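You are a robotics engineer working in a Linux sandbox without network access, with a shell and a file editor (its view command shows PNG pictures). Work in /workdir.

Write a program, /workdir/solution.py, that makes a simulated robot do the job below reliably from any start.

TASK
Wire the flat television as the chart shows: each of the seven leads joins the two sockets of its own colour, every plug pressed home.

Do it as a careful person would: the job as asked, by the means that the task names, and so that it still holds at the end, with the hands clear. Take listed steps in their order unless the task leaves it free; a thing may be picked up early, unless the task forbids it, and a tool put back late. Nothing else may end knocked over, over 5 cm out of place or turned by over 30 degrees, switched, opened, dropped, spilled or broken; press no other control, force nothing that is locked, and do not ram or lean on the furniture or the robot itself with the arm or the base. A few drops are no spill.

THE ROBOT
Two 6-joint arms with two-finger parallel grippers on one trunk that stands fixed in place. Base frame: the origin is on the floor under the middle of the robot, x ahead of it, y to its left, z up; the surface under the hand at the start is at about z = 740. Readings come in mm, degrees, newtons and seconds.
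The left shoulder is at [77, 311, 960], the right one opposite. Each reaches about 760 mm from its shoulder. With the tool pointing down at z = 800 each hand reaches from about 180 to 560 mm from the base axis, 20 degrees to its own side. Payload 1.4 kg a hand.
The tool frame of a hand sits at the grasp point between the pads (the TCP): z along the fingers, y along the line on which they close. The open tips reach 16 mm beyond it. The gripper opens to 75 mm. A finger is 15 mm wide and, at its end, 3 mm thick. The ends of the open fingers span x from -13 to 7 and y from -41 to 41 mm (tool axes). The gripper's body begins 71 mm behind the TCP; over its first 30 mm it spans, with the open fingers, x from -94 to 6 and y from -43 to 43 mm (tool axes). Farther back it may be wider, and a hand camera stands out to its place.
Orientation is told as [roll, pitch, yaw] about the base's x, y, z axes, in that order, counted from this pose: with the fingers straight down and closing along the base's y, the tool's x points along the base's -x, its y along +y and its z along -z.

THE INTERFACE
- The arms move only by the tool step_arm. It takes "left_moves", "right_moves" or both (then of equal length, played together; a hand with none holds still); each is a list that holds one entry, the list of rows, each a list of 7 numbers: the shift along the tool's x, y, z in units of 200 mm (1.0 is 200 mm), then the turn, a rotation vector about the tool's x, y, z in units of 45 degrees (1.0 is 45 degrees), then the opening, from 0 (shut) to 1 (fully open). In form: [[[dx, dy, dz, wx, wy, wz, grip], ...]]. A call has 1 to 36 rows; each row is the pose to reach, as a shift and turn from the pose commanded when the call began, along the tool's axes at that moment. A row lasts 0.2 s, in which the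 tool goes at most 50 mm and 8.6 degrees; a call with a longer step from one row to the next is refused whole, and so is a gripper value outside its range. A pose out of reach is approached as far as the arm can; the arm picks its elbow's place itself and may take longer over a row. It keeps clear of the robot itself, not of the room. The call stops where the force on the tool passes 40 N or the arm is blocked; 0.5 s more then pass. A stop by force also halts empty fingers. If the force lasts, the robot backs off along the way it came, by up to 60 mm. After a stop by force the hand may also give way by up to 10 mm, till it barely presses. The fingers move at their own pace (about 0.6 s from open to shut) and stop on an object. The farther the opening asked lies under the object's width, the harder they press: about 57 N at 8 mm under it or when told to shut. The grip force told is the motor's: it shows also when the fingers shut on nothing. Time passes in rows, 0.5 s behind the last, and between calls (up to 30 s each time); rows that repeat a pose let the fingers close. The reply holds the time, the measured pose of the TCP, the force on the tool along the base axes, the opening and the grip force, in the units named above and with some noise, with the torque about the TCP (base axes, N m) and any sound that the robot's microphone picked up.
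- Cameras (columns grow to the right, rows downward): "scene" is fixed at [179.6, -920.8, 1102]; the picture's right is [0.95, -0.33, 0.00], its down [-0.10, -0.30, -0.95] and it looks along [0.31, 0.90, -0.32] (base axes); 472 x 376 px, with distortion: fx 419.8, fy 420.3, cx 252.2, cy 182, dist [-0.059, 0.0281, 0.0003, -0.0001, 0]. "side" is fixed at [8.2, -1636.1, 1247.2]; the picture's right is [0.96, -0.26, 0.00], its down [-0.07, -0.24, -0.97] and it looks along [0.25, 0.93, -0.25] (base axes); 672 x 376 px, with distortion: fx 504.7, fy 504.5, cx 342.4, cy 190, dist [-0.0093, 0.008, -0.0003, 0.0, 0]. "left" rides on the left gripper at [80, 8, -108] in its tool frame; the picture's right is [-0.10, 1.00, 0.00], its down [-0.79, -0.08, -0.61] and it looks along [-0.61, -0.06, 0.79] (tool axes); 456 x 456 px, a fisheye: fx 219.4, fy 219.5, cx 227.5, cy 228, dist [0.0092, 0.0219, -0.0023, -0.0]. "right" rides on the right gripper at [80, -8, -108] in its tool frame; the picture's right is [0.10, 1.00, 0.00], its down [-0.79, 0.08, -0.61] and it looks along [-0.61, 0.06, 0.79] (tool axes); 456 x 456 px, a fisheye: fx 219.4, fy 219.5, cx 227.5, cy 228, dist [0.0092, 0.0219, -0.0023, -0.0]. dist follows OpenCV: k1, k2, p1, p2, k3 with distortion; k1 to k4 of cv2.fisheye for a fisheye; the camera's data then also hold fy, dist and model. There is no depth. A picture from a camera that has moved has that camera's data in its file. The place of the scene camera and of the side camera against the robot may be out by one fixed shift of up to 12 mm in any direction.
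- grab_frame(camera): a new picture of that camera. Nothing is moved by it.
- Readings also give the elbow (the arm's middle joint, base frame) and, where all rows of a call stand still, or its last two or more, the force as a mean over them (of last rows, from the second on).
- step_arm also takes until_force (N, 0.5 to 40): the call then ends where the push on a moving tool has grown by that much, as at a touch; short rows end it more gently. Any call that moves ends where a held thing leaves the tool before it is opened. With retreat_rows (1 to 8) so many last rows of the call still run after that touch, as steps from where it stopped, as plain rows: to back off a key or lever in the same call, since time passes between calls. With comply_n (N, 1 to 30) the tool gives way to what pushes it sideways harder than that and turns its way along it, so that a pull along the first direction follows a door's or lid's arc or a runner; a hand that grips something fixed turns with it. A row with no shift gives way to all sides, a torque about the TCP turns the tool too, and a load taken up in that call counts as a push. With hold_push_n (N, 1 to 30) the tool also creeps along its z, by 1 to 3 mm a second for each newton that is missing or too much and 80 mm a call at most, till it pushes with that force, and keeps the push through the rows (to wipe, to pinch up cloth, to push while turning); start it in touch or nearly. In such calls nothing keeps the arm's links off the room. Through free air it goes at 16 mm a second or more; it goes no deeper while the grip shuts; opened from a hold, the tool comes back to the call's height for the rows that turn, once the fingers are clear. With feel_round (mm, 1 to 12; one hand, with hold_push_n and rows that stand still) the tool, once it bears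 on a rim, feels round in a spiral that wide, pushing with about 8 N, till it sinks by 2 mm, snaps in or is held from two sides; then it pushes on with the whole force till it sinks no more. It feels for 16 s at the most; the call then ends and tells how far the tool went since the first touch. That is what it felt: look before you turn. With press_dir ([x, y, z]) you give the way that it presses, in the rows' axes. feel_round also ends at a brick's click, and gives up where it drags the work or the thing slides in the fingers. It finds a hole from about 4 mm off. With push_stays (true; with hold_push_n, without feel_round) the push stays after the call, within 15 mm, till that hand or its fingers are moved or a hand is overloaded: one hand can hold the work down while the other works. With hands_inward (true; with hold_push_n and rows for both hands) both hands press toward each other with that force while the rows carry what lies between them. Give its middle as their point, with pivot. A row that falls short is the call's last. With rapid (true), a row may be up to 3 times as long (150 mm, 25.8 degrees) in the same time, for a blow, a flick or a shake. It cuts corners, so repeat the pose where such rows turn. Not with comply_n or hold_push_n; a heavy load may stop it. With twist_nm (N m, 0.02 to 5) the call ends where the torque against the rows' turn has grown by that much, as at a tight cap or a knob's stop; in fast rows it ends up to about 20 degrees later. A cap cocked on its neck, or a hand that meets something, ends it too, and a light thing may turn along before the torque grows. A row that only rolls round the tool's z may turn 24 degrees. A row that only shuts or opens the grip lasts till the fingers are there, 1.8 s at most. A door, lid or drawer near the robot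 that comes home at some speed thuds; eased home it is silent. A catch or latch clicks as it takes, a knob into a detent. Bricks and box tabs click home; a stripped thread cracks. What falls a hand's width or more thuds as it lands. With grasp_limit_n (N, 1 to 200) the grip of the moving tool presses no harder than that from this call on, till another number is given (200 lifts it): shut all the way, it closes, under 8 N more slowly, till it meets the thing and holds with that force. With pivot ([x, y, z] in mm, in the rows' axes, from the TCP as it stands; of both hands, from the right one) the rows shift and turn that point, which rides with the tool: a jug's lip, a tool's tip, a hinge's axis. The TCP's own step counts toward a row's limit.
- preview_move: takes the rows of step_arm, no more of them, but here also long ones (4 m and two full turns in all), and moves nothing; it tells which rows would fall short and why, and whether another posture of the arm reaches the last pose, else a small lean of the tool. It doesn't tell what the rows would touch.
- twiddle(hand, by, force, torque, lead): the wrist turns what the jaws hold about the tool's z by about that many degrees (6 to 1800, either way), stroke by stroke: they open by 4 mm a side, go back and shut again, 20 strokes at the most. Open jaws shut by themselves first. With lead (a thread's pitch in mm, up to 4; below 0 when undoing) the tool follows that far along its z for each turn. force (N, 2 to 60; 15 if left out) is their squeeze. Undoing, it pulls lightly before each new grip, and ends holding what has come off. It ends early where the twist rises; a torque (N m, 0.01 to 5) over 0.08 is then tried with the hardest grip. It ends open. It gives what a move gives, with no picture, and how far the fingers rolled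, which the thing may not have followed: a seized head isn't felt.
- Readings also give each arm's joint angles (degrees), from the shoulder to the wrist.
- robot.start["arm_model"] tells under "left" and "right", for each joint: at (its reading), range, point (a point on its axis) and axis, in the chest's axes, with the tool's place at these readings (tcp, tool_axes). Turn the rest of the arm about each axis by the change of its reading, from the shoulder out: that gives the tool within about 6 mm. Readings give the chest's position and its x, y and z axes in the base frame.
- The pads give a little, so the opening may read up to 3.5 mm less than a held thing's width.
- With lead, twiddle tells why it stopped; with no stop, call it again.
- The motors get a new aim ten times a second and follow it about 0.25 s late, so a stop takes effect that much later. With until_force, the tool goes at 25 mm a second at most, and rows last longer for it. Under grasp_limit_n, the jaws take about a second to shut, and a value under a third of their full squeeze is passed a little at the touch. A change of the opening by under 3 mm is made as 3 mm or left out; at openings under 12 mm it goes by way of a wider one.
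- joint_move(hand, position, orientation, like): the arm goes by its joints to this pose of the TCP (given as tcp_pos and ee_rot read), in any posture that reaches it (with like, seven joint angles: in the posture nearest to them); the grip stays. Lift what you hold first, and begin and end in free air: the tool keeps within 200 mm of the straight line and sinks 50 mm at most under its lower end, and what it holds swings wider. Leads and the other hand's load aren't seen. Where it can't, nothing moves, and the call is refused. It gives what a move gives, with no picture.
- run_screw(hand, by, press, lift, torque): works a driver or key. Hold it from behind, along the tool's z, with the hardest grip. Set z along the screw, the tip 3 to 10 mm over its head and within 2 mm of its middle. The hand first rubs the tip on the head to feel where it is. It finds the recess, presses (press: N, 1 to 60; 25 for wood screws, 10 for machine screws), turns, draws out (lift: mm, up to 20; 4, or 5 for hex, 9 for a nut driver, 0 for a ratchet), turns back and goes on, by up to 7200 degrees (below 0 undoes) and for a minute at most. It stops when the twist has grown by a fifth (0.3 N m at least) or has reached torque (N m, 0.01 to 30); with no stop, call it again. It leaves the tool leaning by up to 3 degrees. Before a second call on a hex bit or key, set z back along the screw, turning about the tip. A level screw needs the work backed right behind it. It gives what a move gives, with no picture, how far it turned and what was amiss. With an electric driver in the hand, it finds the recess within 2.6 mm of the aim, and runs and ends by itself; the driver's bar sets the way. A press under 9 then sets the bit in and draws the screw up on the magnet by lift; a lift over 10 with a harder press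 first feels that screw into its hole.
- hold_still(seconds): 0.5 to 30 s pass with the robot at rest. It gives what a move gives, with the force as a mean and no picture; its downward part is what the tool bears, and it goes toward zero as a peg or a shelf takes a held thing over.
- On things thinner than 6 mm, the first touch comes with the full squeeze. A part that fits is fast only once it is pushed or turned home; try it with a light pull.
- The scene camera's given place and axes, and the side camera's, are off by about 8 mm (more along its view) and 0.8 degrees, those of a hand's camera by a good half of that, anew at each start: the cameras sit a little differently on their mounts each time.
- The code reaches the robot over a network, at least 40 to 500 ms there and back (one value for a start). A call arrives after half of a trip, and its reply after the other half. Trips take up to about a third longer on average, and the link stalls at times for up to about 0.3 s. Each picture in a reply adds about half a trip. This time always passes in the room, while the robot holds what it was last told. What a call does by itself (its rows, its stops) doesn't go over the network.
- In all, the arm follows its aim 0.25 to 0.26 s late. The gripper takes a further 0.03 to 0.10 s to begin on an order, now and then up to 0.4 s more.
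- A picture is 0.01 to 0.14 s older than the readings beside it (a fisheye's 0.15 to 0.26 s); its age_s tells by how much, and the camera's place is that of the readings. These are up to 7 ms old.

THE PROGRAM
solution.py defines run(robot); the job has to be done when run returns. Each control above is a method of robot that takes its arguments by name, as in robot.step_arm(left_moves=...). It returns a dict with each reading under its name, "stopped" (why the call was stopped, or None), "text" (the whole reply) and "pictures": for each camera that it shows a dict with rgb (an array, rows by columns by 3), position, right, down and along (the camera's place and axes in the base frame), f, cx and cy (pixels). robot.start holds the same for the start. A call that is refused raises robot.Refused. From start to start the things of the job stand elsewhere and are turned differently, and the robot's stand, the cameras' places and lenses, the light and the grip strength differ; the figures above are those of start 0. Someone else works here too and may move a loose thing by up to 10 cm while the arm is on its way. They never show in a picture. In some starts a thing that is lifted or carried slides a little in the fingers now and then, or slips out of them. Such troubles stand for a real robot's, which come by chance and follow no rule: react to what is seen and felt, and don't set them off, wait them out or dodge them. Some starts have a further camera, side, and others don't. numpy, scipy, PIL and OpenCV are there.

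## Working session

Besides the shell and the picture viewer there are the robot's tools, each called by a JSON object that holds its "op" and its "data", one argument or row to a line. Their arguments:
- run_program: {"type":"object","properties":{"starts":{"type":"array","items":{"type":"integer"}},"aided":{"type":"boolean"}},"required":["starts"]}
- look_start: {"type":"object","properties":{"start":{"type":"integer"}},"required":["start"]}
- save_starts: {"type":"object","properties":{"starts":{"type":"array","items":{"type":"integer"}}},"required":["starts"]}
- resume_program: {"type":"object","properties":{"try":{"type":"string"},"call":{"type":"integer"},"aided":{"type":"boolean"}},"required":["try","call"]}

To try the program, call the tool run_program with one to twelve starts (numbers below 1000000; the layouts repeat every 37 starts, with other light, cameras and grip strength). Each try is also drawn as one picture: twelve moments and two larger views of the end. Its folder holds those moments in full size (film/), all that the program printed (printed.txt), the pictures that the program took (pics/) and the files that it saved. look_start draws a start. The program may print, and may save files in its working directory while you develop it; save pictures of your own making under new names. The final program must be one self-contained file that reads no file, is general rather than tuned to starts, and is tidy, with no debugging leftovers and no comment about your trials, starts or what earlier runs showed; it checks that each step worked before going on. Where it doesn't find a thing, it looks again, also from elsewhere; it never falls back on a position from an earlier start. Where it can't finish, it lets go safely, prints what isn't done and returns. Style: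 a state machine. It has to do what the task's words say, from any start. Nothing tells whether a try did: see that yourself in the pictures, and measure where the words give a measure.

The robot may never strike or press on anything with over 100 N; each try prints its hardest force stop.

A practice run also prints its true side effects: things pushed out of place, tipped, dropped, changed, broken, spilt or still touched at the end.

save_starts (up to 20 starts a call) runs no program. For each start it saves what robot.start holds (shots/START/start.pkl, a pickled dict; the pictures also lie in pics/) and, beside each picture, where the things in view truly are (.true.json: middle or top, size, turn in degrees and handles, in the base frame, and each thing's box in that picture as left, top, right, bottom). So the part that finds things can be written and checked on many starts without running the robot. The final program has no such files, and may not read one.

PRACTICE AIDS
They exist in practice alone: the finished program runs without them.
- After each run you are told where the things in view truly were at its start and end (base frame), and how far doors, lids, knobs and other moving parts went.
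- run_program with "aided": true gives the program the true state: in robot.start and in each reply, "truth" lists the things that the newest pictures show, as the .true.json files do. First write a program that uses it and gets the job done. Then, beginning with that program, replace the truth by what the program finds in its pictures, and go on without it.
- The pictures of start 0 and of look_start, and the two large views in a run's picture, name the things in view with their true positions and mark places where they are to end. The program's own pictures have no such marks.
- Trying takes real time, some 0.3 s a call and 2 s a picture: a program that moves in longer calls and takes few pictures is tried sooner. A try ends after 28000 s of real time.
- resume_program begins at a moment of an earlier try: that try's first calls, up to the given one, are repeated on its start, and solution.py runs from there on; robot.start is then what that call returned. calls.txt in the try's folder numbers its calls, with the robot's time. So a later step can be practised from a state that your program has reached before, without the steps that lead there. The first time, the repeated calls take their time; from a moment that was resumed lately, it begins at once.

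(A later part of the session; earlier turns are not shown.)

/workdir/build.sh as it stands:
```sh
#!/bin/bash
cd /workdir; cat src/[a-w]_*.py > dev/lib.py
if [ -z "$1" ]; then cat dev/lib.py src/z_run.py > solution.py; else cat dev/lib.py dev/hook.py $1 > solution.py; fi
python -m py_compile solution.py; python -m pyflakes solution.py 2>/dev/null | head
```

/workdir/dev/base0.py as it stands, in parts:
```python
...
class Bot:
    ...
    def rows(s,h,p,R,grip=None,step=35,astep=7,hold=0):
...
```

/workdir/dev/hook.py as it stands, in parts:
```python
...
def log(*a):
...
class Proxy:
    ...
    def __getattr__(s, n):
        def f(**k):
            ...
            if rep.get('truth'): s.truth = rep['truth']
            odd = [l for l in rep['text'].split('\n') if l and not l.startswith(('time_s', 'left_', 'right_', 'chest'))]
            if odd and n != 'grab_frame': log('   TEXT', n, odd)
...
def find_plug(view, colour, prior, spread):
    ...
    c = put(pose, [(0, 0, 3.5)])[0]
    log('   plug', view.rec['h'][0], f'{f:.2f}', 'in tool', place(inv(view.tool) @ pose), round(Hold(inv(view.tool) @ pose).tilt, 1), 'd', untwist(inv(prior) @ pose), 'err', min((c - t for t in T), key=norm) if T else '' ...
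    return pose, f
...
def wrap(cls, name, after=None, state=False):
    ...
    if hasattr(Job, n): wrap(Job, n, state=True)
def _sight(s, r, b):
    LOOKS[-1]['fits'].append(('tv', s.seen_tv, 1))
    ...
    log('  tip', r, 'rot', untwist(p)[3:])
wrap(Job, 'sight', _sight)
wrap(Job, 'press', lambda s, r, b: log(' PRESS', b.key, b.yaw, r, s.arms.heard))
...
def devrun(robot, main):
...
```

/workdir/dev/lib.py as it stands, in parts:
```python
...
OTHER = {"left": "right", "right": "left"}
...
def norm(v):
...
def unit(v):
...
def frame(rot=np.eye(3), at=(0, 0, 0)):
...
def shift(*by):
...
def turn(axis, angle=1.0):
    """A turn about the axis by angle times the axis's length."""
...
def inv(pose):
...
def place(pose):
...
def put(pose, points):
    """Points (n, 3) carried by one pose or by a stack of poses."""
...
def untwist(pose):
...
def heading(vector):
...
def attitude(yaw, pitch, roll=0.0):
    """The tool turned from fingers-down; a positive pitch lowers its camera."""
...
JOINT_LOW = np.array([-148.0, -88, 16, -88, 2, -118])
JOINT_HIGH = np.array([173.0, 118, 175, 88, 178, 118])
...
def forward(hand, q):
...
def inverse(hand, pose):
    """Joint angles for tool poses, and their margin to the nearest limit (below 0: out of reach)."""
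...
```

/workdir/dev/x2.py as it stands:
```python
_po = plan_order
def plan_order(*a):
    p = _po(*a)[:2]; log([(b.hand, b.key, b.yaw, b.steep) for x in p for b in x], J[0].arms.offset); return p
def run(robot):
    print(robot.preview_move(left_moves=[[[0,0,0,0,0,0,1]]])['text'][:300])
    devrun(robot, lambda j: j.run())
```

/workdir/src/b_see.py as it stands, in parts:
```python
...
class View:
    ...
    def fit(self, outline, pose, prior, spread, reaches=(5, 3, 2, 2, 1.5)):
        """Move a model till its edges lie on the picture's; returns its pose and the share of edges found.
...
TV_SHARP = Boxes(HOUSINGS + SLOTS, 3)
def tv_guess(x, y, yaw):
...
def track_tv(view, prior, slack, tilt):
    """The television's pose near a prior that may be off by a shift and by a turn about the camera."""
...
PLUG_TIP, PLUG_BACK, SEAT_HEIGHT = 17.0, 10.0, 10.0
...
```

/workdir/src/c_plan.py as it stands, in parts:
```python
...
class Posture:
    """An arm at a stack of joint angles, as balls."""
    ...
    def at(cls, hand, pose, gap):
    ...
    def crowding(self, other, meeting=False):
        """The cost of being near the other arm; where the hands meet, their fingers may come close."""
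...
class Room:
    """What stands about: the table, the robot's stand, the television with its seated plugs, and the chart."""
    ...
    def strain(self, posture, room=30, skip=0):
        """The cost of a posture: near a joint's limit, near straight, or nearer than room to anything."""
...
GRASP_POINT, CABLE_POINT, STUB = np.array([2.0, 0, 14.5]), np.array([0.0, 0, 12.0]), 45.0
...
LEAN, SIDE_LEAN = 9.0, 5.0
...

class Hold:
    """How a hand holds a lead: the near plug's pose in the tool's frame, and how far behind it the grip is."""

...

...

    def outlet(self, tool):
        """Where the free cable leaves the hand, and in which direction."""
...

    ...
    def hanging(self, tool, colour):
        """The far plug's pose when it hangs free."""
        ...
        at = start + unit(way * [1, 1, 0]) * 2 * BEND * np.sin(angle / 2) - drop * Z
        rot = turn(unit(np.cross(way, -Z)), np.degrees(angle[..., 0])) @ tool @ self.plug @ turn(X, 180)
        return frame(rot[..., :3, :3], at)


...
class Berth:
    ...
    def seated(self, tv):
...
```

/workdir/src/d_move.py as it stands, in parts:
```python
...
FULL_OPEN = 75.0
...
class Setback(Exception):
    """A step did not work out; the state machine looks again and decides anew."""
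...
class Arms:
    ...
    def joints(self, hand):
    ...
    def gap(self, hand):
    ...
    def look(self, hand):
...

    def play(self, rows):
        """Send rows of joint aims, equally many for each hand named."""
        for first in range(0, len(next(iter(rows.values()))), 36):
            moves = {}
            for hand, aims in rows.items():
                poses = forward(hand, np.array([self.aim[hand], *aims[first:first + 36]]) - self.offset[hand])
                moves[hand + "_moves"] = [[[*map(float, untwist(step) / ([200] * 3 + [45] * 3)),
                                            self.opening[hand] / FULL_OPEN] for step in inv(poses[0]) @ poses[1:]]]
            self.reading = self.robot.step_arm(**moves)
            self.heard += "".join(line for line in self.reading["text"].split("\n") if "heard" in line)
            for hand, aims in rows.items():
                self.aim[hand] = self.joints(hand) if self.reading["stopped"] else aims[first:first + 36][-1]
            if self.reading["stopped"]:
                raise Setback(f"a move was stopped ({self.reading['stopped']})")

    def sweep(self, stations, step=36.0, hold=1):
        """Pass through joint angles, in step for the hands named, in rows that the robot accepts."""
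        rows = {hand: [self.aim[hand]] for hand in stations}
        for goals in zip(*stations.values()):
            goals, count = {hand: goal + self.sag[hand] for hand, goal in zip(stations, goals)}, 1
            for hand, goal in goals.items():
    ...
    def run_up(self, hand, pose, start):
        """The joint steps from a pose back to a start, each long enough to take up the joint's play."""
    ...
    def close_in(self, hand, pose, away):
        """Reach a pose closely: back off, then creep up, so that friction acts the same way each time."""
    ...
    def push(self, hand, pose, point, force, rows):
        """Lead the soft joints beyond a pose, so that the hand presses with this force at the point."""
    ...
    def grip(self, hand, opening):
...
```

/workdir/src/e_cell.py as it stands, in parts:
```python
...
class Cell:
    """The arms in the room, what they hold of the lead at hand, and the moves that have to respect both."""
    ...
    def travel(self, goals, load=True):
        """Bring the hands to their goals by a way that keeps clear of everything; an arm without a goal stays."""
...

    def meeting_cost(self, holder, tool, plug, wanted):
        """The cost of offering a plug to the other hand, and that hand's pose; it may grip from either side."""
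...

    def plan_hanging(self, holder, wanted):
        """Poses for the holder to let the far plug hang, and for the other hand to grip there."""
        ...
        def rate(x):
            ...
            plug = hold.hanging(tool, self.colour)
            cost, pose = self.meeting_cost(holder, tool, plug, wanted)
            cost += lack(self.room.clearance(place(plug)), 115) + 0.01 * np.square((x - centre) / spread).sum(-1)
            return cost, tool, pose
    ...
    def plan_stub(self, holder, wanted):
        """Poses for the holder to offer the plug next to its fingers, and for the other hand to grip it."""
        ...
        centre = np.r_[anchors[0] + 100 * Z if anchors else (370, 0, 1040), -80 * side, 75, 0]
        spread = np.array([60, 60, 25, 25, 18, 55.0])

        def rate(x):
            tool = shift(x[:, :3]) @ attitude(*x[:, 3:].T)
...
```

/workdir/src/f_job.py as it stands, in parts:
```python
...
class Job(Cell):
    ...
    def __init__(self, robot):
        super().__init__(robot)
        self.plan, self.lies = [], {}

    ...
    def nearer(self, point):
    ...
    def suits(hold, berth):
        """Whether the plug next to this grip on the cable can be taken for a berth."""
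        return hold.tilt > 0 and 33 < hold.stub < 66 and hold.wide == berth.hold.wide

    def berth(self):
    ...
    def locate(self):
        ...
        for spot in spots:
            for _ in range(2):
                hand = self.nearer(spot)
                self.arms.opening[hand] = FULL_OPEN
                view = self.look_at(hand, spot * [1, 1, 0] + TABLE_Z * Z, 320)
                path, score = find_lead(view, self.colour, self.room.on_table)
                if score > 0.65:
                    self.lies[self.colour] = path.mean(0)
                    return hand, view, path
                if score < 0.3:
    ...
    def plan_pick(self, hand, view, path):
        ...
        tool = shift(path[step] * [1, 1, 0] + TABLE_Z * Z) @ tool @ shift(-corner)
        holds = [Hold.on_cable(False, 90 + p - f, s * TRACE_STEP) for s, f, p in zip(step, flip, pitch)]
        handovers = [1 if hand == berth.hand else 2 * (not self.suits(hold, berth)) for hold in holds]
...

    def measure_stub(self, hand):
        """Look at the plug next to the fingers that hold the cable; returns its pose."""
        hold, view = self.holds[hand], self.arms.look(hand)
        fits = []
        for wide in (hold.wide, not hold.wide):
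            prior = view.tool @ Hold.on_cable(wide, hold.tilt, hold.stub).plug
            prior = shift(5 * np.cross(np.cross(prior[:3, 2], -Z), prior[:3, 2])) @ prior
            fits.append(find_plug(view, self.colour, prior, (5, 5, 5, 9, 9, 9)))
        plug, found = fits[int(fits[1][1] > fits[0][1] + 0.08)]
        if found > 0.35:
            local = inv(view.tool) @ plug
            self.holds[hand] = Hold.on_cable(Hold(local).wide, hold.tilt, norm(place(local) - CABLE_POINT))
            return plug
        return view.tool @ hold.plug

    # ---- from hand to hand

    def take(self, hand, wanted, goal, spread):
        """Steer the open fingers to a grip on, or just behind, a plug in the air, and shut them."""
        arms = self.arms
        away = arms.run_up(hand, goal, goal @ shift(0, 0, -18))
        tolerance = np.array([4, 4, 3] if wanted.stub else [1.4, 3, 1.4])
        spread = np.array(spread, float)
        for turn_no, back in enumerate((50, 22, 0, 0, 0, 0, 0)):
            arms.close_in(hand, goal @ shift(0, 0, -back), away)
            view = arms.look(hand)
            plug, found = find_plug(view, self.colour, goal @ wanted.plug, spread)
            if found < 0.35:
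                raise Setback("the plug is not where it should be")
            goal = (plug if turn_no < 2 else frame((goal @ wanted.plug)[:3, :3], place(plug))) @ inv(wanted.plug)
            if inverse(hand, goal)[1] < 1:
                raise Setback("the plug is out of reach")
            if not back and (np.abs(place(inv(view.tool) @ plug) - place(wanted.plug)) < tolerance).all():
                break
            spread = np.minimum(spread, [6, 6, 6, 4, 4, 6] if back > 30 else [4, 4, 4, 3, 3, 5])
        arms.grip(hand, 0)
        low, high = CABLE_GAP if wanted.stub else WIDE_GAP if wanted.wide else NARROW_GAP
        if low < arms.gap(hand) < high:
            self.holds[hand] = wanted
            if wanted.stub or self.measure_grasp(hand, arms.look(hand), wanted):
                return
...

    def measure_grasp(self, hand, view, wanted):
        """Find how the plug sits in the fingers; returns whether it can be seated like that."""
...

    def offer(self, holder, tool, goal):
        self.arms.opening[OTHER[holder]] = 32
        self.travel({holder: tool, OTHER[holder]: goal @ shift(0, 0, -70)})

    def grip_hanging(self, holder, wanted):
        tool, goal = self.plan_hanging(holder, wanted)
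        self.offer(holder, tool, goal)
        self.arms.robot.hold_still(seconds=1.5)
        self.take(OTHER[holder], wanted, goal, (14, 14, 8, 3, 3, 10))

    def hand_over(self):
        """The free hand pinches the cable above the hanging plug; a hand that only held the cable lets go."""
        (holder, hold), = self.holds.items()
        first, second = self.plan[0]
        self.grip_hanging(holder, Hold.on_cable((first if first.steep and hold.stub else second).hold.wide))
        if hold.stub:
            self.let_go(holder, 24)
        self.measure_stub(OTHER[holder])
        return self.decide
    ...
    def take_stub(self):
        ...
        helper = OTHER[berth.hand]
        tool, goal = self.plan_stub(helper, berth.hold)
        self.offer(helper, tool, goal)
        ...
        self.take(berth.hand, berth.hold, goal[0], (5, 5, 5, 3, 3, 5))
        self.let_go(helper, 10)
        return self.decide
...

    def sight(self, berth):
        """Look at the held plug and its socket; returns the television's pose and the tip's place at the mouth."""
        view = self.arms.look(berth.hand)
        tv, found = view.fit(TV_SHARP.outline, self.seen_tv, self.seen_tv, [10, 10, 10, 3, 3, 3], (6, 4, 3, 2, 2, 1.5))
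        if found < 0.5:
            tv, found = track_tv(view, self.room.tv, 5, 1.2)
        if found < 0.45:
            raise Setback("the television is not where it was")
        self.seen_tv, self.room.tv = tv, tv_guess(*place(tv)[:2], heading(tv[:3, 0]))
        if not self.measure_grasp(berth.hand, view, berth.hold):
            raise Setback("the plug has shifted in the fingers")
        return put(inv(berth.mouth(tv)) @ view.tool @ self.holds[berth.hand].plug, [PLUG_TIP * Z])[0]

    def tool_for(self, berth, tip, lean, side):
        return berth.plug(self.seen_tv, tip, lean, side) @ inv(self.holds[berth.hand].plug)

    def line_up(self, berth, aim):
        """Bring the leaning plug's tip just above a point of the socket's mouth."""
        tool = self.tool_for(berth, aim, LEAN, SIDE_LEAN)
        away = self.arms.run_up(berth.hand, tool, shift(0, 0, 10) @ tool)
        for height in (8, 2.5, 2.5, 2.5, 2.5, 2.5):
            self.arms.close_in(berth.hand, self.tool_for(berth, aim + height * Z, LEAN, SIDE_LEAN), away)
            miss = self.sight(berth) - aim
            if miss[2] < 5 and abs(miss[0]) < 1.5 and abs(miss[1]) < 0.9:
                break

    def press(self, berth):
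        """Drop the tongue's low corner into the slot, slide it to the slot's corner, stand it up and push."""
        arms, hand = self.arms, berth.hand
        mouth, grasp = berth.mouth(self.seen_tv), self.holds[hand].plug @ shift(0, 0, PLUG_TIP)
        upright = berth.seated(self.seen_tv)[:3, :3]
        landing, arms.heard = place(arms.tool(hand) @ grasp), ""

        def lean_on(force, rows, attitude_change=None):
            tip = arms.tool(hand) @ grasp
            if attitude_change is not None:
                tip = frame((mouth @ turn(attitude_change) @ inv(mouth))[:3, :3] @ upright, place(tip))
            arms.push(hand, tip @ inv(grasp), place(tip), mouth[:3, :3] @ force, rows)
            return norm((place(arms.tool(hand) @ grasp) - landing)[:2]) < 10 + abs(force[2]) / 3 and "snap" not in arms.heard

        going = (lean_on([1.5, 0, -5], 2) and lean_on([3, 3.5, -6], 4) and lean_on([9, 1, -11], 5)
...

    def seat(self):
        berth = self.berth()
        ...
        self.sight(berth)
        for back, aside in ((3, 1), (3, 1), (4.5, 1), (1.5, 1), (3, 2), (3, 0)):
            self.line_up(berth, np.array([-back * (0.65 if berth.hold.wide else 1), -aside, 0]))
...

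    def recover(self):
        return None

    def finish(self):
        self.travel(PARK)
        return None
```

```bash
cd /workdir; python - <<'E'
import re
def sub(f,a,b,cnt=1):
    s=open(f).read(); assert a in s,(f,a); open(f,'w').write(s.replace(a,b,cnt))
def between(f,a,b,new):
    s=open(f).read(); i=s.index(a); j=s.index(b,i); open(f,'w').write(s[:i]+new+s[j:])
c='src/c_plan.py'
between(c,'class Hold:','    def outlet(','''def roll_between(a, b):
    """How far plug b is turned about its axis against plug a; half a turn makes no difference."""
    return (heading((inv(a) @ b)[..., :3, 0]) + 90) % 180 - 90


class Hold:
    """How a hand holds a lead: the near plug's pose in the tool's frame, and how far behind it the grip is."""

    def __init__(self, plug, stub=0.0):
        self.plug, self.stub, self.twist = plug, stub, 0.0
        self.tilt = np.degrees(np.arctan2(plug[0, 2], plug[2, 2]))
        self.roll = roll_between(turn(Y, self.tilt), plug)
        self.wide = abs(self.roll) < 45

    @classmethod
    def on_plug(cls, wide, tilt):
        return cls(shift(GRASP_POINT) @ turn(Y, tilt) @ turn(Z, 0 if wide else 90))

    @classmethod
    def on_cable(cls, roll, tilt=90.0, stub=STUB):
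        return cls(shift(CABLE_POINT) @ turn(Y, tilt) @ turn(Z, roll) @ shift(0, 0, stub), stub)

''')
sub(c,"@ tool @ self.plug @ turn(X, 180)","@ tool @ self.plug @ turn(X, 180) @ turn(Z, self.twist)")
d='src/d_move.py'
between(d,'    def play(','    def sweep(','''    def play(self, rows):
        """Send rows of joint aims, equally many for each hand named."""
        for first in range(0, len(next(iter(rows.values()))), 36):
            moves, last = {}, {}
            for hand, aims in rows.items():
                aims = np.clip(aims[first:first + 36] - self.offset[hand], JOINT_LOW + 0.5, JOINT_HIGH - 0.5)
                steps = inv(forward(hand, self.aim[hand] - self.offset[hand])) @ forward(hand, aims)
                moves[hand + "_moves"] = [[[*map(float, untwist(step) / ([200] * 3 + [45] * 3)),
                                            self.opening[hand] / FULL_OPEN] for step in steps]]
                last[hand] = aims[-1] + self.offset[hand]
            self.reading = self.robot.step_arm(**moves)
            text, stopped = self.reading["text"], self.reading["stopped"]
            self.heard += "".join(line for line in text.split("\\n") if "heard" in line)
            for hand in rows:
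                self.aim[hand] = self.joints(hand) if stopped or f"{hand} hand out of reach" in text else last[hand]
            if stopped:
                raise Setback(f"a move was stopped ({stopped})")

''')
e='src/e_cell.py'
between(e,'    def meeting_cost(','    def plan_hanging(','''    def meeting_cost(self, holder, tool, plug, wanted, rolls=(0,), facing=False):
        """The cost of offering a plug to the other hand, and that hand's pose.

        It may grip from either side and askew by one of the rolls, as its pads square the plug.
        Next to the holder's fingers it has to face them.
        """
        taker, offer = OTHER[holder], Posture.at(holder, tool, 2)
        rolls = np.array(rolls, float)
        pose = plug @ turn(Z, np.r_[rolls, rolls + 180][:, None]) @ inv(wanted.plug)
        near, far = (Posture.at(taker, pose @ shift(0, 0, -back), 32) for back in (0, 60))
        cost = self.room.strain(near) + self.room.strain(far) + offer.crowding(near, True) + offer.crowding(far, True)
        cost += 0.2 * np.square(np.tile(rolls, 2) / 20)[:, None]
        if facing:
            own, other = (unit(np.cross(hand[..., :3, 2], plug[..., :3, 2])) for hand in (tool, pose))
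            cost += 1.5 * np.square(1 + (own * other).sum(-1))
        best, each = cost.argmin(0), np.arange(len(plug))
        holding = self.room.strain(offer) + self.room.strain(Posture.at(holder, tool @ shift(0, 0, -45), 20))
        return holding + cost[best, each], pose[best, each]

''')
sub(e,"cost, pose = self.meeting_cost(holder, tool, plug, wanted)\n            hanging","cost, pose = self.meeting_cost(holder, tool, plug, wanted, (askew,), True)\n            hanging")
sub(e,"        spread = np.array([60, 60, 25, 25, 18, 55.0])\n","        spread = np.array([60, 60, 25, 25, 18, 55.0])\n        askew = np.clip(((wanted.roll - hold.roll + 90) % 180 - 90) / 3, -20, 20)\n")
f='src/f_job.py'
sub(f,"return hold.tilt > 0 and 33 < hold.stub < 66 and hold.wide == berth.hold.wide","askew = (hold.roll - berth.hold.roll + 90) % 180 - 90\n        return hold.tilt > 0 and 33 < hold.stub < 68 and abs(askew) < 55")
sub(f,"Hold.on_cable(False, 90 + p - f","Hold.on_cable(90, 90 + p - f")
between(f,'    def measure_stub(','    def measure_grasp(','''    def measure_stub(self, hand):
        """Look at the plug next to the fingers that hold the cable; returns its pose."""
        hold, view = self.holds[hand], self.arms.look(hand)
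        plug = view.tool @ hold.plug
        if hold.tilt > 0:
            droop = np.cross(plug[:3, 2], -Z)
            prior = shift(6 * np.cross(droop, plug[:3, 2])) @ frame((turn(droop, 15) @ plug)[:3, :3], place(plug))
            seen, found = find_plug(view, self.colour, prior, (9, 9, 6, 12, 12, 50))
            if found > 0.4:
                plug, local = seen, inv(view.tool) @ seen
                self.holds[hand] = Hold.on_cable(Hold(local).roll, hold.tilt, norm(place(local) - CABLE_POINT))
                self.holds[hand].twist = hold.twist
        return plug

    # ---- from hand to hand

    def spot(self, hand, plug, spread):
        seen, found = find_plug(self.arms.look(hand), self.colour, plug, spread)
        if found < 0.4:
            raise Setback("the plug is not where it should be")
        return seen

    def take(self, hand, wanted, plug, facing):
        """Steer the open fingers to a grip on, or just behind, a plug in the air, and shut them."""
        arms, holder = self.arms, OTHER[hand]
        tolerance = np.array([4, 4, 2.5] if wanted.stub else [2, 3, 2])
        for back in (40, 18, 0, 0, 0, 0):
            if back:
                cost, goal = self.meeting_cost(holder, arms.tool(holder)[None], plug[None], wanted, range(-24, 25, 4), facing)
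                goal = goal[0]
                away = arms.run_up(hand, goal, goal @ shift(0, 0, -16))
            goal = shift(place(plug) - place(goal @ wanted.plug)) @ goal
            if inverse(hand, goal)[1] < 2 or untwist(inv(arms.tool(hand)) @ goal)[3:].max() > 70:
                raise Setback("the plug is out of reach")
            arms.close_in(hand, goal @ shift(0, 0, -back), away)
            plug = self.spot(hand, plug, (9, 9, 6, 6, 6, 35) if back else (5, 5, 4, 4, 4, 12))
            local = inv(arms.tool(hand)) @ plug
            if not back and (np.abs(place(local) - place(wanted.plug)) < tolerance).all():
                break
        arms.grip(hand, 0)
        low, high = CABLE_GAP if wanted.stub else WIDE_GAP if wanted.wide else NARROW_GAP
        if low < arms.gap(hand) < high:
            if wanted.stub:
                self.holds[hand] = Hold.on_cable(Hold(local).roll)
                return
            self.holds[hand] = Hold(shift(place(local) * [1, 0, 1] - GRASP_POINT) @ Hold.on_plug(wanted.wide, Hold(local).tilt).plug)
            if self.measure_grasp(hand, arms.look(hand), wanted):
                return
        self.let_go(hand, 32)
        raise Setback("the grip did not close well")

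''')
between(f,'    def offer(','    def hand_over(','''    def offer(self, holder, tool, goal):
        self.arms.opening[OTHER[holder]] = 32
        self.travel({holder: tool, OTHER[holder]: goal @ shift(0, 0, -65)})
        self.arms.robot.hold_still(seconds=1.5)

    def grip_hanging(self, holder, wanted):
        """Let the far plug hang, turn it as it is wanted, and grip there with the other hand."""
        hold = self.holds[holder]
        for _ in range(3):
            self.offer(holder, *self.plan_hanging(holder, wanted))
            expected = hold.hanging(self.arms.tool(holder), self.colour)
            plug = self.spot(OTHER[holder], expected, (16, 16, 10, 6, 6, 60))
            hold.twist += roll_between(expected, plug)
            if abs(roll_between(expected, plug)) < 25:
                break
        self.take(OTHER[holder], wanted, plug, False)

''')
sub(f,"Hold.on_cable((first if first.steep and hold.stub else second).hold.wide)","Hold.on_cable((first if first.steep and hold.stub else second).hold.roll)")
between(f,'        tool, goal = self.plan_stub(helper','        self.let_go(helper, 10)','''        for _ in range(2):
            before = self.holds[helper].roll
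            self.offer(helper, *self.plan_stub(helper, berth.hold))
            plug = self.measure_stub(helper)
            if abs((self.holds[helper].roll - before + 90) % 180 - 90) < 20:
                break
        self.take(berth.hand, berth.hold, self.spot(berth.hand, plug, (9, 9, 6, 6, 6, 20)), True)
''')
between(f,'    def sight(','    def seat(','''    def sight(self, berth):
        """Look at the held plug and its socket; returns the tip's place at the mouth.

        How far off the tip is, is the least certain; so also the height at which it shows over the slot's middle.
        """
        view = self.arms.look(berth.hand)
        tv, found = view.fit(TV_SHARP.outline, self.seen_tv, self.seen_tv, [10, 10, 10, 3, 3, 3], (6, 4, 3, 2, 2, 1.5))
        if found < 0.5:
            tv, found = track_tv(view, self.room.tv, 5, 1.2)
        if found < 0.45:
            raise Setback("the television is not where it was")
        self.seen_tv, self.room.tv = tv, tv_guess(*place(tv)[:2], heading(tv[:3, 0]))
        if not self.measure_grasp(berth.hand, view, berth.hold):
            raise Setback("the plug has shifted in the fingers")
        tip, eye = put(inv(berth.mouth(tv)), [*put(view.tool @ self.holds[berth.hand].plug, [PLUG_TIP * Z]), view.eye])
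        return tip, tip[2] - tip[0] * (tip - eye)[2] / (tip - eye)[0]

    def tool_for(self, berth, tip, lean, side):
        return berth.plug(self.seen_tv, tip, lean, side) @ inv(self.holds[berth.hand].plug)

    def line_up(self, berth, aim):
        """Bring the leaning plug's tip just above a point of the socket's mouth."""
        tool = self.tool_for(berth, aim, LEAN, SIDE_LEAN)
        away = self.arms.run_up(berth.hand, tool, shift(0, 0, 10) @ tool)
        for height in (9, 3, 3, 3, 3, 3):
            self.arms.close_in(berth.hand, self.tool_for(berth, aim + height * Z, LEAN, SIDE_LEAN), away)
            miss = self.sight(berth)[0] - aim
            if miss[2] < 5.5 and abs(miss[0]) < 1.5 and abs(miss[1]) < 0.9:
                break

    def press(self, berth):
        """Drop the tongue's low corner into the slot, slide it to the slot's corner, stand it up and push."""
        arms, hand = self.arms, berth.hand
        mouth, grasp = berth.mouth(self.seen_tv), self.holds[hand].plug @ shift(0, 0, PLUG_TIP)
        upright = berth.seated(self.seen_tv)[:3, :3]
        landing, arms.heard = place(arms.tool(hand) @ grasp), ""

        def lean_on(force, rows, attitude_change=None):
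            tip = arms.tool(hand) @ grasp
            if attitude_change is not None:
                tip = frame((mouth @ turn(attitude_change) @ inv(mouth))[:3, :3] @ upright, place(tip))
            arms.push(hand, tip @ inv(grasp), place(tip), mouth[:3, :3] @ force, rows)
            return norm((place(arms.tool(hand) @ grasp) - landing)[:2]) < 11 + abs(force[2]) / 3 and "snap" not in arms.heard

        def sunk(depth):
            tip, height = self.sight(berth)
            return abs(tip[1]) < 2 and abs(tip[0]) < 7 and height < -depth

        going = (lean_on([1.5, 0, -5], 2) and lean_on([3, 3, -6], 4) and lean_on([8, 1, -10], 5)
                 and lean_on([6, 0, -13], 5, np.zeros(3)) and lean_on([3, 0, -20], 3, np.zeros(3)))
        if going and sunk(1.5):
            for force, change in ((26, (0, -3, 0)), (28, (0, 4, 0)), (32, (0, 0, 0))):
                if not lean_on([2, 0, -force], 3, np.array(change, float)):
                    break
        lean_on([0, 0, -4], 3)
        lean_on([0, 0, -1], 1)
        return sunk(4.5 if "snap" in arms.heard else 6.2)

''')
sub(f,"((3, 1), (3, 1), (4.5, 1), (1.5, 1), (3, 2), (3, 0))","((4, 0.7), (4, 0.7), (7, 0.7), (1.5, 0.7), (5, 2), (4, 0))")
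sub(f,'''    def recover(self):
        return None
''','''    def recover(self):
        self.setbacks += 1
        for hand, hold in list(self.holds.items()):
            if self.arms.gap(hand) < 0.6:
                del self.holds[hand]
            elif not hold.stub:
                return None
        return self.decide if self.setbacks < 5 else None
''')
sub(f,"self.plan, self.lies = [], {}","self.plan, self.lies, self.setbacks = [], {}, 0")
h='dev/hook.py'
sub(h,"('time_s', 'left_', 'right_', 'chest')","('time_s', 'left_', 'right_', 'chest', 'left joints allow', 'right joints allow', 'head pan')")
between(h,"def _sight(","wrap(Job, 'sight'",'''def true_plug(j, near):
    T = [t for t in j.arms.robot.truth or [] if t['name'] == j.colour + ' plug']
    return min(T, key=lambda t: norm(np.array(t['centre']) - near)) if T else None
def _sight(s, r, b):
    LOOKS[-1]['fits'].append(('tv', s.seen_tv, 1)); LOOKS[-1]['berth'] = (b.hand, b.colour, b.index, b.yaw, b.hold.tilt)
    pl = s.arms.tool(b.hand) @ s.holds[b.hand].plug
    p = inv(b.mouth(s.seen_tv)) @ pl @ inv(inv(b.mouth(s.seen_tv)) @ frame(b.seated(s.seen_tv)[:3, :3]))
    t = true_plug(s, place(pl))
    log('  tip', r[0], 'h %.1f' % r[1], 'rot', untwist(p)[3:], *(('true', b.mouth(s.seen_tv)[:3, :3].T @ (t['centre'] + 13.5 * pl[:3, 2] - place(b.mouth(s.seen_tv))), t['yaw'], t['tilt']) if t else ()))
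''')
sub(h,"round(Hold(inv(view.tool) @ pose).tilt, 1),","round(Hold(inv(view.tool) @ pose).tilt), round(Hold(inv(view.tool) @ pose).roll),")
open('dev/x2.py','w').write('''_po = plan_order
def plan_order(room, nearer):
    p = _po(room, {c: h for c, h in nearer.items() if c not in ('green', 'white')})[:3]; log([(b.hand, b.key, b.yaw, b.steep) for x in p for b in x], J[0].arms.offset); return p
def run(robot):
    devrun(robot, lambda j: j.run())
''')
E
./build.sh dev/x2.py; cat > dev/t.py <<'E'
from u import *
# sign of the askew roll in plan_stub
c=Cell.__new__(Cell); c.room=Room(); c.colour='red'
for roll in (90,120,60):
    h=Hold.on_cable(roll); w=Hold.on_plug(False,51); tool=shift(380,0,1000)@attitude(-80,75,0)
    for a in (-20,-10,0,10,20):
        co,p=c.meeting_cost('left',tool[None],(tool@h.plug)[None],w,(a,),True); pl=tool@h.plug
        own,other=(unit(np.cross(x[:3,2],pl[:3,2])) for x in (tool,p[0])); print(roll,round(h.roll),round(w.roll),a,np.round(co,2),round(np.degrees(np.arccos(-own@other))), np.clip(((w.roll-h.roll+90)%180-90)/3,-20,20))
E
python dev/t.py
```

```text
90 -90 -90 -20 [17.08] 20 0.0
90 -90 -90 -10 [0.05] 10 0.0/workdir/dev/t.py:8: RuntimeWarning: invalid value encountered in arccos
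  own,other=(unit(np.cross(x[:3,2],pl[:3,2])) for x in (tool,p[0])); print(roll,round(h.roll),round(w.roll),a,np.round(co,2),round(np.degrees(np.arccos(-own@other))), np.clip(((w.roll-h.roll+90)%180-90)/3,-20,20))
Traceback (most recent call last):
  File "/workdir/dev/t.py", line 8, in <module>
    own,other=(unit(np.cross(x[:3,2],pl[:3,2])) for x in (tool,p[0])); print(roll,round(h.roll),round(w.roll),a,np.round(co,2),round(np.degrees(np.arccos(-own@other))), np.clip(((w.roll-h.roll+90)%180-90)/3,-20,20))
                                                                                                                               ~~~~~^^^^^^^^^^^^^^^^^^^^^^^^^^^^^^^^^^^
ValueError: cannot convert float NaN to integer
```

```bash
cd /workdir; sed -i 's/round(np.degrees(np.arccos(-own@other)))/round(np.degrees(np.arccos(min(1,-own@other))))/' dev/t.py; python dev/t.py
```

```text
90 -90 -90 -20 [17.08] 20 0.0
90 -90 -90 -10 [0.05] 10 0.0
90 -90 -90 0 [0.] 0 0.0
90 -90 -90 10 [0.05] 10 0.0
90 -90 -90 20 [0.21] 20 0.0
120 -60 -90 -20 [0.2] 10 -10.0
120 -60 -90 -10 [0.06] 20 -10.0
120 -60 -90 0 [0.03] 30 -10.0
120 -60 -90 10 [0.13] 40 -10.0
120 -60 -90 20 [0.39] 50 -10.0
60 60 -90 -20 [16.28] 130 10.0
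60 60 -90 -10 [26.9] 140 10.0
60 60 -90 0 [66.65] 150 10.0
60 60 -90 10 [16.93] 20 10.0
60 60 -90 20 [0.2] 10 10.0
```

{"op": "run_program", "data": {
  "starts": [2,6,17,9],
  "aided": true
}}

```text
start 2: the program ran to its end; ended at 151 s after 60 calls; force stops 0; side effects: flat red b is still touched; flat red lead is still touched; picture: runs/021_start2/film.png
truly, at the start (base frame, mm): brown lead middle [291.0, -249.0, 744.0]; brown plug middle [195.0, -192.0, 748.0], turned -123.0 degrees; brown plug middle [387.0, -302.0, 748.0], turned -120.0 degrees; orange lead middle [419.0, 484.0, 744.0]; orange plug middle [304.0, 448.0, 748.0], turned -72.0 degrees; orange plug middle [534.0, 521.0, 748.0], turned -73.0 degrees; red lead middle [423.0, -359.0, 744.0]; red plug middle [299.0, -326.0, 748.0], turned -105.0 degrees; red plug middle [546.0, -392.0, 748.0], turned -105.0 degrees; blue lead middle [393.0, 283.0, 744.0]; blue plug middle [271.0, 285.0, 748.0], turned -91.0 degrees; blue plug middle [514.0, 280.0, 748.0], turned -91.0 degrees; yellow lead middle [327.0, 366.0, 744.0]; yellow plug middle [200.0, 376.0, 748.0], turned -94.0 degrees; yellow plug middle [455.0, 357.0, 748.0], turned -94.0 degrees; white lead middle [367.0, -230.0, 744.0]
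truly, at the end (base frame, mm): brown lead middle [291.0, -249.0, 744.0]; brown plug middle [195.0, -192.0, 748.0], turned -123.0 degrees; brown plug middle [387.0, -302.0, 748.0], turned -120.0 degrees; orange lead middle [419.0, 484.0, 744.0]; orange plug middle [304.0, 448.0, 748.0], turned -72.0 degrees; orange plug middle [534.0, 521.0, 748.0], turned -73.0 degrees; red lead middle [444.0, -53.0, 888.0]; red plug middle [432.0, -117.0, 857.0], turned 30.0 degrees; red plug middle [439.0, -24.0, 795.0], turned 3.0 degrees; blue lead middle [393.0, 283.0, 744.0]; blue plug middle [271.0, 285.0, 748.0], turned -91.0 degrees; blue plug middle [514.0, 280.0, 748.0], turned -91.0 degrees; yellow lead middle [327.0, 366.0, 744.0]; yellow plug middle [200.0, 376.0, 748.0], turned -94.0 degrees; yellow plug middle [455.0, 357.0, 748.0], turned -94.0 degrees; white lead middle [367.0, -230.0, 744.0]
red, seat: the plug has shifted in the fingers
seated 0 cpu 38

start 6: the program ran to its end; ended at 314 s after 141 calls; force stops 0; side effects: flat brown b is still touched; flat brown b does not stay where it was left; picture: runs/021_start6/film.png
truly, at the start (base frame, mm): brown lead middle [479.0, -205.0, 745.0]; brown plug middle [389.0, -269.0, 748.0], turned -52.0 degrees; brown plug middle [572.0, -145.0, 748.0], turned -60.0 degrees; orange lead middle [313.0, 423.0, 745.0]; orange plug middle [201.0, 378.0, 748.0], turned -68.0 degrees; orange plug middle [425.0, 468.0, 748.0], turned -68.0 degrees; red lead middle [418.0, -351.0, 744.0]; red plug middle [300.0, -302.0, 748.0], turned -112.0 degrees; red plug middle [536.0, -399.0, 748.0], turned -112.0 degrees; blue lead middle [352.0, 309.0, 744.0]; blue plug middle [231.0, 300.0,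 748.0], turned -86.0 degrees; blue plug middle [474.0, 318.0, 748.0], turned -86.0 degrees; yellow lead middle [424.0, 355.0, 744.0]; yellow plug middle [298.0, 335.0, 748.0], turned -81.0 degrees; yellow plug middle [551.0, 376.0, 748.0], turned -81.0 degrees; white lead middle [345.0, -244.0, 743.0]
truly, at the end (base frame, mm): brown lead middle [306.0, 185.0, 819.0]; brown plug middle [251.0, 190.0, 786.0], turned 9.0 degrees; brown plug middle [333.0, 174.0, 803.0], turned -172.0 degrees; orange lead middle [313.0, 423.0, 745.0]; orange plug middle [201.0, 378.0, 748.0], turned -68.0 degrees; orange plug middle [425.0, 468.0, 748.0], turned -68.0 degrees; red lead middle [418.0, -351.0, 744.0]; red plug middle [300.0, -302.0, 748.0], turned -112.0 degrees; red plug middle [536.0, -399.0, 748.0], turned -112.0 degrees; blue lead middle [352.0, 309.0, 744.0]; blue plug middle [231.0, 300.0, 748.0], turned -86.0 degrees; blue plug middle [474.0, 318.0, 748.0], turned -86.0 degrees; yellow lead middle [424.0, 355.0, 744.0]; yellow plug middle [298.0, 335.0, 748.0], turned -81.0 degrees; yellow plug middle [551.0, 376.0, 748.0], turned -81.0 degrees; white lead middle [345.0, -245.0, 744.0]
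brown, fetch: the lead is no longer there
brown, seat: the plug has shifted in the fingers
seated 1 cpu 70

start 17: the program ran to its end; ended at 256 s after 111 calls; force stops 0; side effects: flat orange a is still touched; flat orange lead is still touched; flat orange a does not stay where it was left; picture: runs/021_start17/film.png
truly, at the start (base frame, mm): brown lead middle [413.0, -343.0, 744.0]; brown plug middle [306.0, -314.0, 748.0], turned -106.0 degrees; brown plug middle [520.0, -370.0, 748.0], turned -102.0 degrees; orange lead middle [425.0, 330.0, 744.0]; orange plug middle [305.0, 344.0, 748.0], turned -97.0 degrees; orange plug middle [544.0, 315.0, 748.0], turned -97.0 degrees; red lead middle [519.0, -385.0, 744.0]; red plug middle [396.0, -350.0, 748.0], turned -109.0 degrees; red plug middle [644.0, -411.0, 748.0], turned -101.0 degrees; blue lead middle [525.0, 237.0, 744.0]; blue plug middle [404.0, 246.0, 748.0], turned -98.0 degrees; blue plug middle [647.0, 239.0, 748.0], turned -88.0 degrees; yellow lead middle [543.0, 250.0, 745.0]; yellow plug middle [424.0, 295.0, 748.0], turned -107.0 degrees; yellow plug middle [658.0, 193.0, 748.0], turned -120.0 degrees; white lead middle [512.0, -309.0, 744.0]
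truly, at the end (base frame, mm): brown lead middle [413.0, -343.0, 744.0]; brown plug middle [306.0, -314.0, 748.0], turned -106.0 degrees; brown plug middle [520.0, -370.0, 748.0], turned -102.0 degrees; orange lead middle [581.0, 38.0, 877.0]; orange plug middle [564.0, 64.0, 804.0], turned -1.0 degrees; orange plug middle [567.0, -32.0, 863.0], turned 96.0 degrees; red lead middle [519.0, -385.0, 744.0]; red plug middle [396.0, -350.0, 748.0], turned -109.0 degrees; red plug middle [644.0, -411.0, 748.0], turned -101.0 degrees; blue lead middle [525.0, 237.0, 744.0]; blue plug middle [404.0, 246.0, 748.0], turned -98.0 degrees; blue plug middle [647.0, 239.0, 748.0], turned -88.0 degrees; yellow lead middle [543.0, 250.0, 745.0]; yellow plug middle [424.0, 295.0, 748.0], turned -107.0 degrees; yellow plug middle [658.0, 193.0, 748.0], turned -120.0 degrees; white lead middle [512.0, -309.0, 744.0]
orange, hand_over: the plug is out of reach
orange, take_hanging: the plug is out of reach
orange, seat: the plug has shifted in the fingers
seated 0 cpu 50

start 9: the program ran to its end; ended at 245 s after 116 calls; force stops 0; side effects: flat blue lead is still touched; picture: runs/021_start9/film.png
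truly, at the start (base frame, mm): brown lead middle [619.0, -281.0, 744.0]; brown plug middle [526.0, -340.0, 748.0], turned -57.0 degrees; brown plug middle [712.0, -221.0, 748.0], turned -57.0 degrees; orange lead middle [450.0, 478.0, 744.0]; orange plug middle [329.0, 491.0, 748.0], turned -96.0 degrees; orange plug middle [570.0, 465.0, 748.0], turned -96.0 degrees; red lead middle [499.0, -369.0, 744.0]; red plug middle [372.0, -355.0, 748.0], turned -96.0 degrees; red plug middle [627.0, -383.0, 748.0], turned -96.0 degrees; blue lead middle [453.0, 329.0, 744.0]; blue plug middle [332.0, 345.0, 748.0], turned -98.0 degrees; blue plug middle [573.0, 311.0, 748.0], turned -98.0 degrees; yellow lead middle [464.0, 374.0, 744.0]; yellow plug middle [337.0, 389.0, 748.0], turned -97.0 degrees; yellow plug middle [592.0, 359.0, 748.0], turned -97.0 degrees; white lead middle [518.0, -242.0, 744.0]
truly, at the end (base frame, mm): brown lead middle [619.0, -281.0, 744.0]; brown plug middle [526.0, -340.0, 748.0], turned -57.0 degrees; brown plug middle [712.0, -221.0, 748.0], turned -57.0 degrees; orange lead middle [450.0, 478.0, 744.0]; orange plug middle [329.0, 491.0, 748.0], turned -96.0 degrees; orange plug middle [570.0, 465.0, 748.0], turned -96.0 degrees; red lead middle [499.0, -369.0, 744.0]; red plug middle [372.0, -355.0, 748.0], turned -96.0 degrees; red plug middle [627.0, -383.0, 748.0], turned -96.0 degrees; blue lead middle [397.0, -23.0, 1013.0]; blue plug middle [396.0, 1.0, 910.0], turned 163.0 degrees; blue plug middle [380.0, -63.0, 1007.0], turned 148.0 degrees; yellow lead middle [465.0, 377.0, 744.0]; yellow plug middle [337.0, 389.0, 748.0], turned -97.0 degrees; yellow plug middle [592.0, 372.0, 750.0], turned -88.0 degrees; white lead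 middle [518.0, -242.0, 744.0]
blue, take_hanging: the plug is not where it should be
blue, take_hanging: the plug is not where it should be
blue, take_hanging: the grip did not close well
blue, take_hanging: the plug is not where it should be
blue, take_hanging: the grip did not close well
seated 0 cpu 54
```

```bash
cd /workdir; cat > lg.sh <<'E'
#!/bin/bash
# lg.sh run_start from to
f=runs/${1/_/_start}/log.txt
awk -v a=${2:-33} -v b=${3:-99999} '{n=substr($2,2)+0; if (n>=a && n<=b) {$1=""; print}}' $f | sed -E 's/ +/ /g; s/\[ /[/g; s/ \]/]/g; s/ in tool//' | cut -c1-${W:-170}
E
chmod +x lg.sh; ./lg.sh 021_2 33; ./lg.sh 021_6 33
```

```text
 #34 lead red 0.99 [543.8 -400.9 744.] [301. -336.2 744.]
 #37 lead red 1.0 [293.8 -331.6 744.] [382.8 -350.5 744.]
 #39 push [-0. -0. -4.] F [-1.7 1.1 2.2] fk
 #40 grip right 0 gap 2.1 z [351.2 -343.7 756.5]
 #43 plug r 0.84 [51.7 3.8 35.2] 60 66 d [3.9 17.9 0.2 -17.3 6.2 -24.5] err [0.1 -5.6 -4.7]
 #43 TAKE_HANGING red
 #43 opt 5 0.0 [366.2 -38. 1060.4 86.3 55.9] 0.2
 #46 plug l 1.00 [15.2 2.4 92.2] 47 -85 d [-3. 2.4 0.6 3.5 -1.6 -1.8] err [-5.4 -11.3 -2.2]
 #48 plug l 0.85 [1.7 -5.8 55.5] 55 -89 d [4.1 -1.4 -1.4 -3.6 1.5 -3.1] err [-5.5 -8. 1.2]
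 #50 plug l 0.88 [7.1 0.1 36.6] 56 -88 d [-0.9 -0.4 2.1 -4.6 -1.2 -2.6] err [-3.7 -7.6 -0.9]
 #52 plug l 0.93 [1.8 -0.3 14.4] 51 -86 d [0.5 -0.2 -0.4 4.5 0.8 2.9] err [-4.4 -7.8 0.5]
 #53 grip left 0 gap 12.3 z [380.9 18.5 895.1]
 #54 plug l 0.74 [1.1 -0.4 15.8] 52 -90 d [-0.4 1.5 0.4 1.2 0. 0.3] err [-4.2 -7.8 -0.2]
 #54 SEAT red
 #54 opt 6 0.0 [437.2 -104.4 909.5 75. 55. 0.] 0.1
 #56 plug l 0.77 [3.8 -0.1 12.] 57 -88 d [-0.1 -4.6 -0.2 4.9 -0. 2.2] err [-2.6 -4.5 0.8]
 #56 tip [-13.6 -3.4 38.7] h 34.0 rot [-5.9 13.9 -2.4] true [-18. -0.8 38.] 2.0 8
 #58 plug l 0.82 [1.8 -0.3 15.8] 57 -89 d [-0.3 4.3 0.4 0.2 0.5 0.9] err [-0.7 -6.5 -0.4]
 #58 tip [0.9 -1.8 9.4] h 9.6 rot [-4.3 9.5 1.5] true [-5.7 -1. 9.8] 4.0 4
 #60 plug l 0.49 [4.8 0.1 12.] 61 -88 d [0.1 -4.9 0.5 3.2 0.6 1.9] err [-1.2 -2.4 0.2]
 #60 SETBACK the plug has shifted in the fingers
 #60 RECOVER red
 #34 lead brown 0.63 [239.4 394.2 744.] [441.8 468.5 744.]
 #36 lead brown 0.62 [244. 398.1 744.] [441.3 484. 744.]
 #38 lead brown 0.62 [243.4 395.8 744.] [447.1 467. 744.]
 #40 lead brown 0.62 [242.5 395.9 744.] [440.1 481. 744.]
 #42 lead brown 0.66 [400.5 454.6 744.] [199.5 375.4 744.]
 #45 SETBACK the lead is no longer there
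 #45 RECOVER brown
 #45 FETCH brown
 #47 lead brown 0.62 [239.2 394.2 744.] [438.9 476.5 744.]
 #49 lead brown 0.61 [246.3 397.2 744.] [444.6 480.8 744.]
 #51 lead brown 0.59 [249.4 400.5 744.] [452.7 473.3 744.]
 #53 lead brown 0.62 [245.1 397.5 744.] [442.7 482.7 744.]
 #55 lead brown 0.64 [235.5 395.1 744.] [434.4 478. 744.]
 #57 lead brown 0.62 [242.2 395.9 744.] [439.7 481. 744.]
 #65 lead brown 0.72 [394.2 -271.1 744.] [574.7 -152.9 744.]
 #68 lead brown 0.99 [393.3 -269.4 744.] [465. -213.6 744.]
 #70 push [-0. -0. -4.] F [-2.9 -0.3 2.5] fk
 #71 grip right 0 gap 1.7 z [440.7 -228.4 755.9]
 #74 plug r 0.85 [55.5 -1.5 38.9] 53 -62 d [-1.5 22.6 -2.2 -22.9 3.5 27.7] err [6. 3.1 -4.]
 #74 HAND_OVER brown
 #74 opt 5 0.0 [370. -40. 1060. 75. 55.] 0.2
 #77 plug l 0.79 [37.2 -9.8 69.3] 87 -87 d [2.4 -6.2 -9.9 -3. 2.3 0.] err [5. -5.3 -0.3]
 #79 plug l 0.74 [46.6 -0.9 54.7] 89 -89 d [0.5 2.6 1. -1.3 0. 0.3] err [6.1 -6. -0.1]
 #81 plug l 0.86 [45.3 -1.4 33.6] 92 -78 d [1.1 3.8 -0. 2.2 1.2 -3.9] err [7.9 -8.4 1.2]
 #83 plug l 0.88 [47.4 -0.3 10.6] 91 -78 d [-0.7 -1. 0.9 -0.6 0. -0.1] err [7. -7.6 1.2]
 #84 grip left 0 gap 1.7 z [374.9 24.9 989.8]
 #85 grip right 24 gap 23.8 z [365.8 -40.2 1064.2]
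 #87 plug l 0.79 [42.3 2.5 9.4] 101 41 d [-2. 2.7 -2.6 -6.4 -12.8 -59.8] err [7.4 -8.3 2.8]
 #87 TAKE_HANGING brown
 #87 opt 5 0.0 [370. 40. 1060. -75. 55.] 0.2
 #90 plug r 0.92 [-15.6 10.8 96.7] 28 -88 d [-12.4 -18.8 -4.2 21.7 -7.5 1.4] err [9.7 10.6 -4.]
 #92 plug r 0.83 [-8.5 4.7 46.2] 55 86 d [-1.5 4.1 -8.3 -5. -1.6 -3.3] err [6.1 5.1 1.2]
 #94 plug r 0.59 [-0.9 0.2 32.8] 49 -86 d [-0.2 -0.5 -0.4 1.6 1.4 4.4] err [6.2 6.5 1.8]
 #96 plug r 0.75 [2.8 1. 14.] 49 -86 d [-0.4 0.8 -0.9 0.8 -0.2 -0.1] err [5.4 5.8 1.5]
 #97 grip right 0 gap 12.2 z [380.4 -2.5 923.8]
 #98 plug r 0.89 [3.3 0.6 13.2] 51 87 d [0.6 -0.9 -0.1 2.6 -0.1 -2.9] err [4.5 5. 1.7]
 #98 SEAT brown
 #98 opt 6 0.0 [263.3 261.3 896.7 -73.1 54.6 -12.7] 0.1
 #100 plug r 0.81 [2.6 0.7 14.3] 49 90 d [0.7 1.3 0.1 -2.4 0.1 -0.5] err [-0.3 6.6 3.5]
 #100 tip [3.4 -3. 40.8] h 42.2 rot [-4.9 5.8 -2.] true [-3.2 -2.2 37.4] 8.0 8
 #102 plug r 0.91 [2.8 0.5 13.6] 48 -90 d [0.5 -0.6 -0.2 -0.6 -0.2 0.4] err [1.6 5.9 3.1]
 #102 tip [-0.5 1.9 14.] h 13.8 rot [-5.3 7.6 -0.] true [-6.1 4.5 11.] 11.0 10
 #104 plug r 0.81 [2.8 0.5 13.7] 49 90 d [0.5 0. 0. 0.4 -0.2 -0.1] err [1.1 5.2 2.6]
 #104 tip [-4. -1.2 4.4] h 2.5 rot [-5. 9.3 1.1] true [-9. 0.7 1.9] 11.0 11
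 #105 push [-0.3 1.6 -5.] F [-0.6 -0.9 2.5] fk [-5.7 2.4 -0.6]
 #106 push [-3.5 2.6 -5.9] F [4.3 -1.6 4.7] fk [-4.2 6.4 -0.8]
 #107 push [-2.3 7.9 -9.9] F [2.1 -5.9 6.6] fk [7.8 5.4 -0.7]
 #108 push [-1. 6.2 -12.9] F [1.9 -5. 13.6] fk [6.5 5.1 -2.8]
 #109 TEXT step_arm ['heard: snap']
 #109 push [-0.5 3.3 -19.9] F [1.3 -2.1 18.3] fk [1.4 5.9 -12.4]
 #110 push [-0. 0.1 -4.] F [0.4 0.3 5.8] fk [4.2 2.2 -8.1]
 #111 push [-0. 0. -1.] F [0.1 -1.9 1.1] fk [4.7 1.2 -7.]
 #112 plug r 0.49 [1.5 1. 15.] 54 88 d [1. 1.9 -0.2 5.7 0.1 -1.6] err [0. 7.1 3.7]
 #112 tip [5. 1. -7.2] h -5.7 rot [-0.2 5.7 0.9] true [-2. 2.2 -10.8] 9.0 1
 #112 PRESS ('brown', 1) 90 True heard: snap
 #113 grip right 26 gap 26.1 z [252.6 188.2 804.]
 #114 TAKE_STUB brown
 #114 opt 6 0.18 [304.4 176. 901.2 -68.9 66.9 36.1] 0.4
 #117 plug l 0.55 [43.2 -7.1 15.1] 86 -41 d [-2.8 -2.5 1.3 2.9 -5.2 97.7] err [4.6 -8.1 -4.8]
 #117 opt 6 0.18 [229.7 159.2 908.7 -83.2 71.1 -53.6] 0.4
 #120 plug l 0.67 [41. 9.6 10.4] 100 8 d [-1.1 6.5 -2.1 -14.7 11.3 52.1] err [7.1 -7.1 -2.2]
 #121 plug r 0.80 [-28.8 4.3 93.5] 27 -30 d [17.5 -3.5 8.6 1.1 2.7 -2.7] err [1.6 13. -0.5]
 #123 plug r 0.90 [-8. -5.9 47.6] 49 -74 d [-8. 2.1 -8.7 -1.5 1.9 0.2] err [8.4 2.7 1.5]
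 #125 plug r 0.83 [1.4 0.9 31.1] 51 -74 d [-0.3 -0.9 -0.1 0.1 -0.5 -0.6] err [7.6 2.3 2.9]
 #127 plug r 0.84 [0.2 1.7 19.3] 50 -73 d [0.4 1.6 0.5 -1.2 0.6 1.8] err [8.9 2.2 2.8]
 #129 plug r 0.95 [3.5 -1.7 23.] 51 -66 d [-0.5 3.8 4.8 1. -1.2 7.4] err [7.5 2.3 3.1]
 #131 plug r 0.94 [2.3 0.2 21.7] 51 -61 d [1.2 3.4 2.5 -0.3 -0.5 4.3] err [7.3 2.4 2.7]
 #133 plug r 0.87 [1.1 0.1 21.9] 50 -58 d [1.4 3.2 1.5 -1.2 -0.1 3.2] err [7.6 2.1 2.1]
 #134 grip right 0 gap 12.2 z [211.1 166.7 884.4]
 #135 plug r 0.72 [0.9 0.4 17.6] 52 -89 d [0.4 -3.2 -2.9 2.3 2.6 0.8] err [8. 2.1 2.8]
 #136 grip left 10 gap 8.9 z [242.9 168.6 896.8]
 #137 SEAT brown
 #139 plug r 0.74 [1.8 0.4 17.] 59 87 d [0.4 -1.1 0.4 6.3 2.4 -2.8] err [1.5 3. 2.5]
 #139 tip [1.5 1.2 38.2] h 38.8 rot [-5.6 15.2 2.8] true [-1.3 3.2 35.7] -169.0 14
 #141 plug r 0.78 [-0. 0.8 19.3] 54 89 d [0.8 3. -0.4 -4.4 0.7 -1.2] err [1.4 6.6 2.2]
 #141 SETBACK the plug has shifted in the fingers
 #141 RECOVER brown
```

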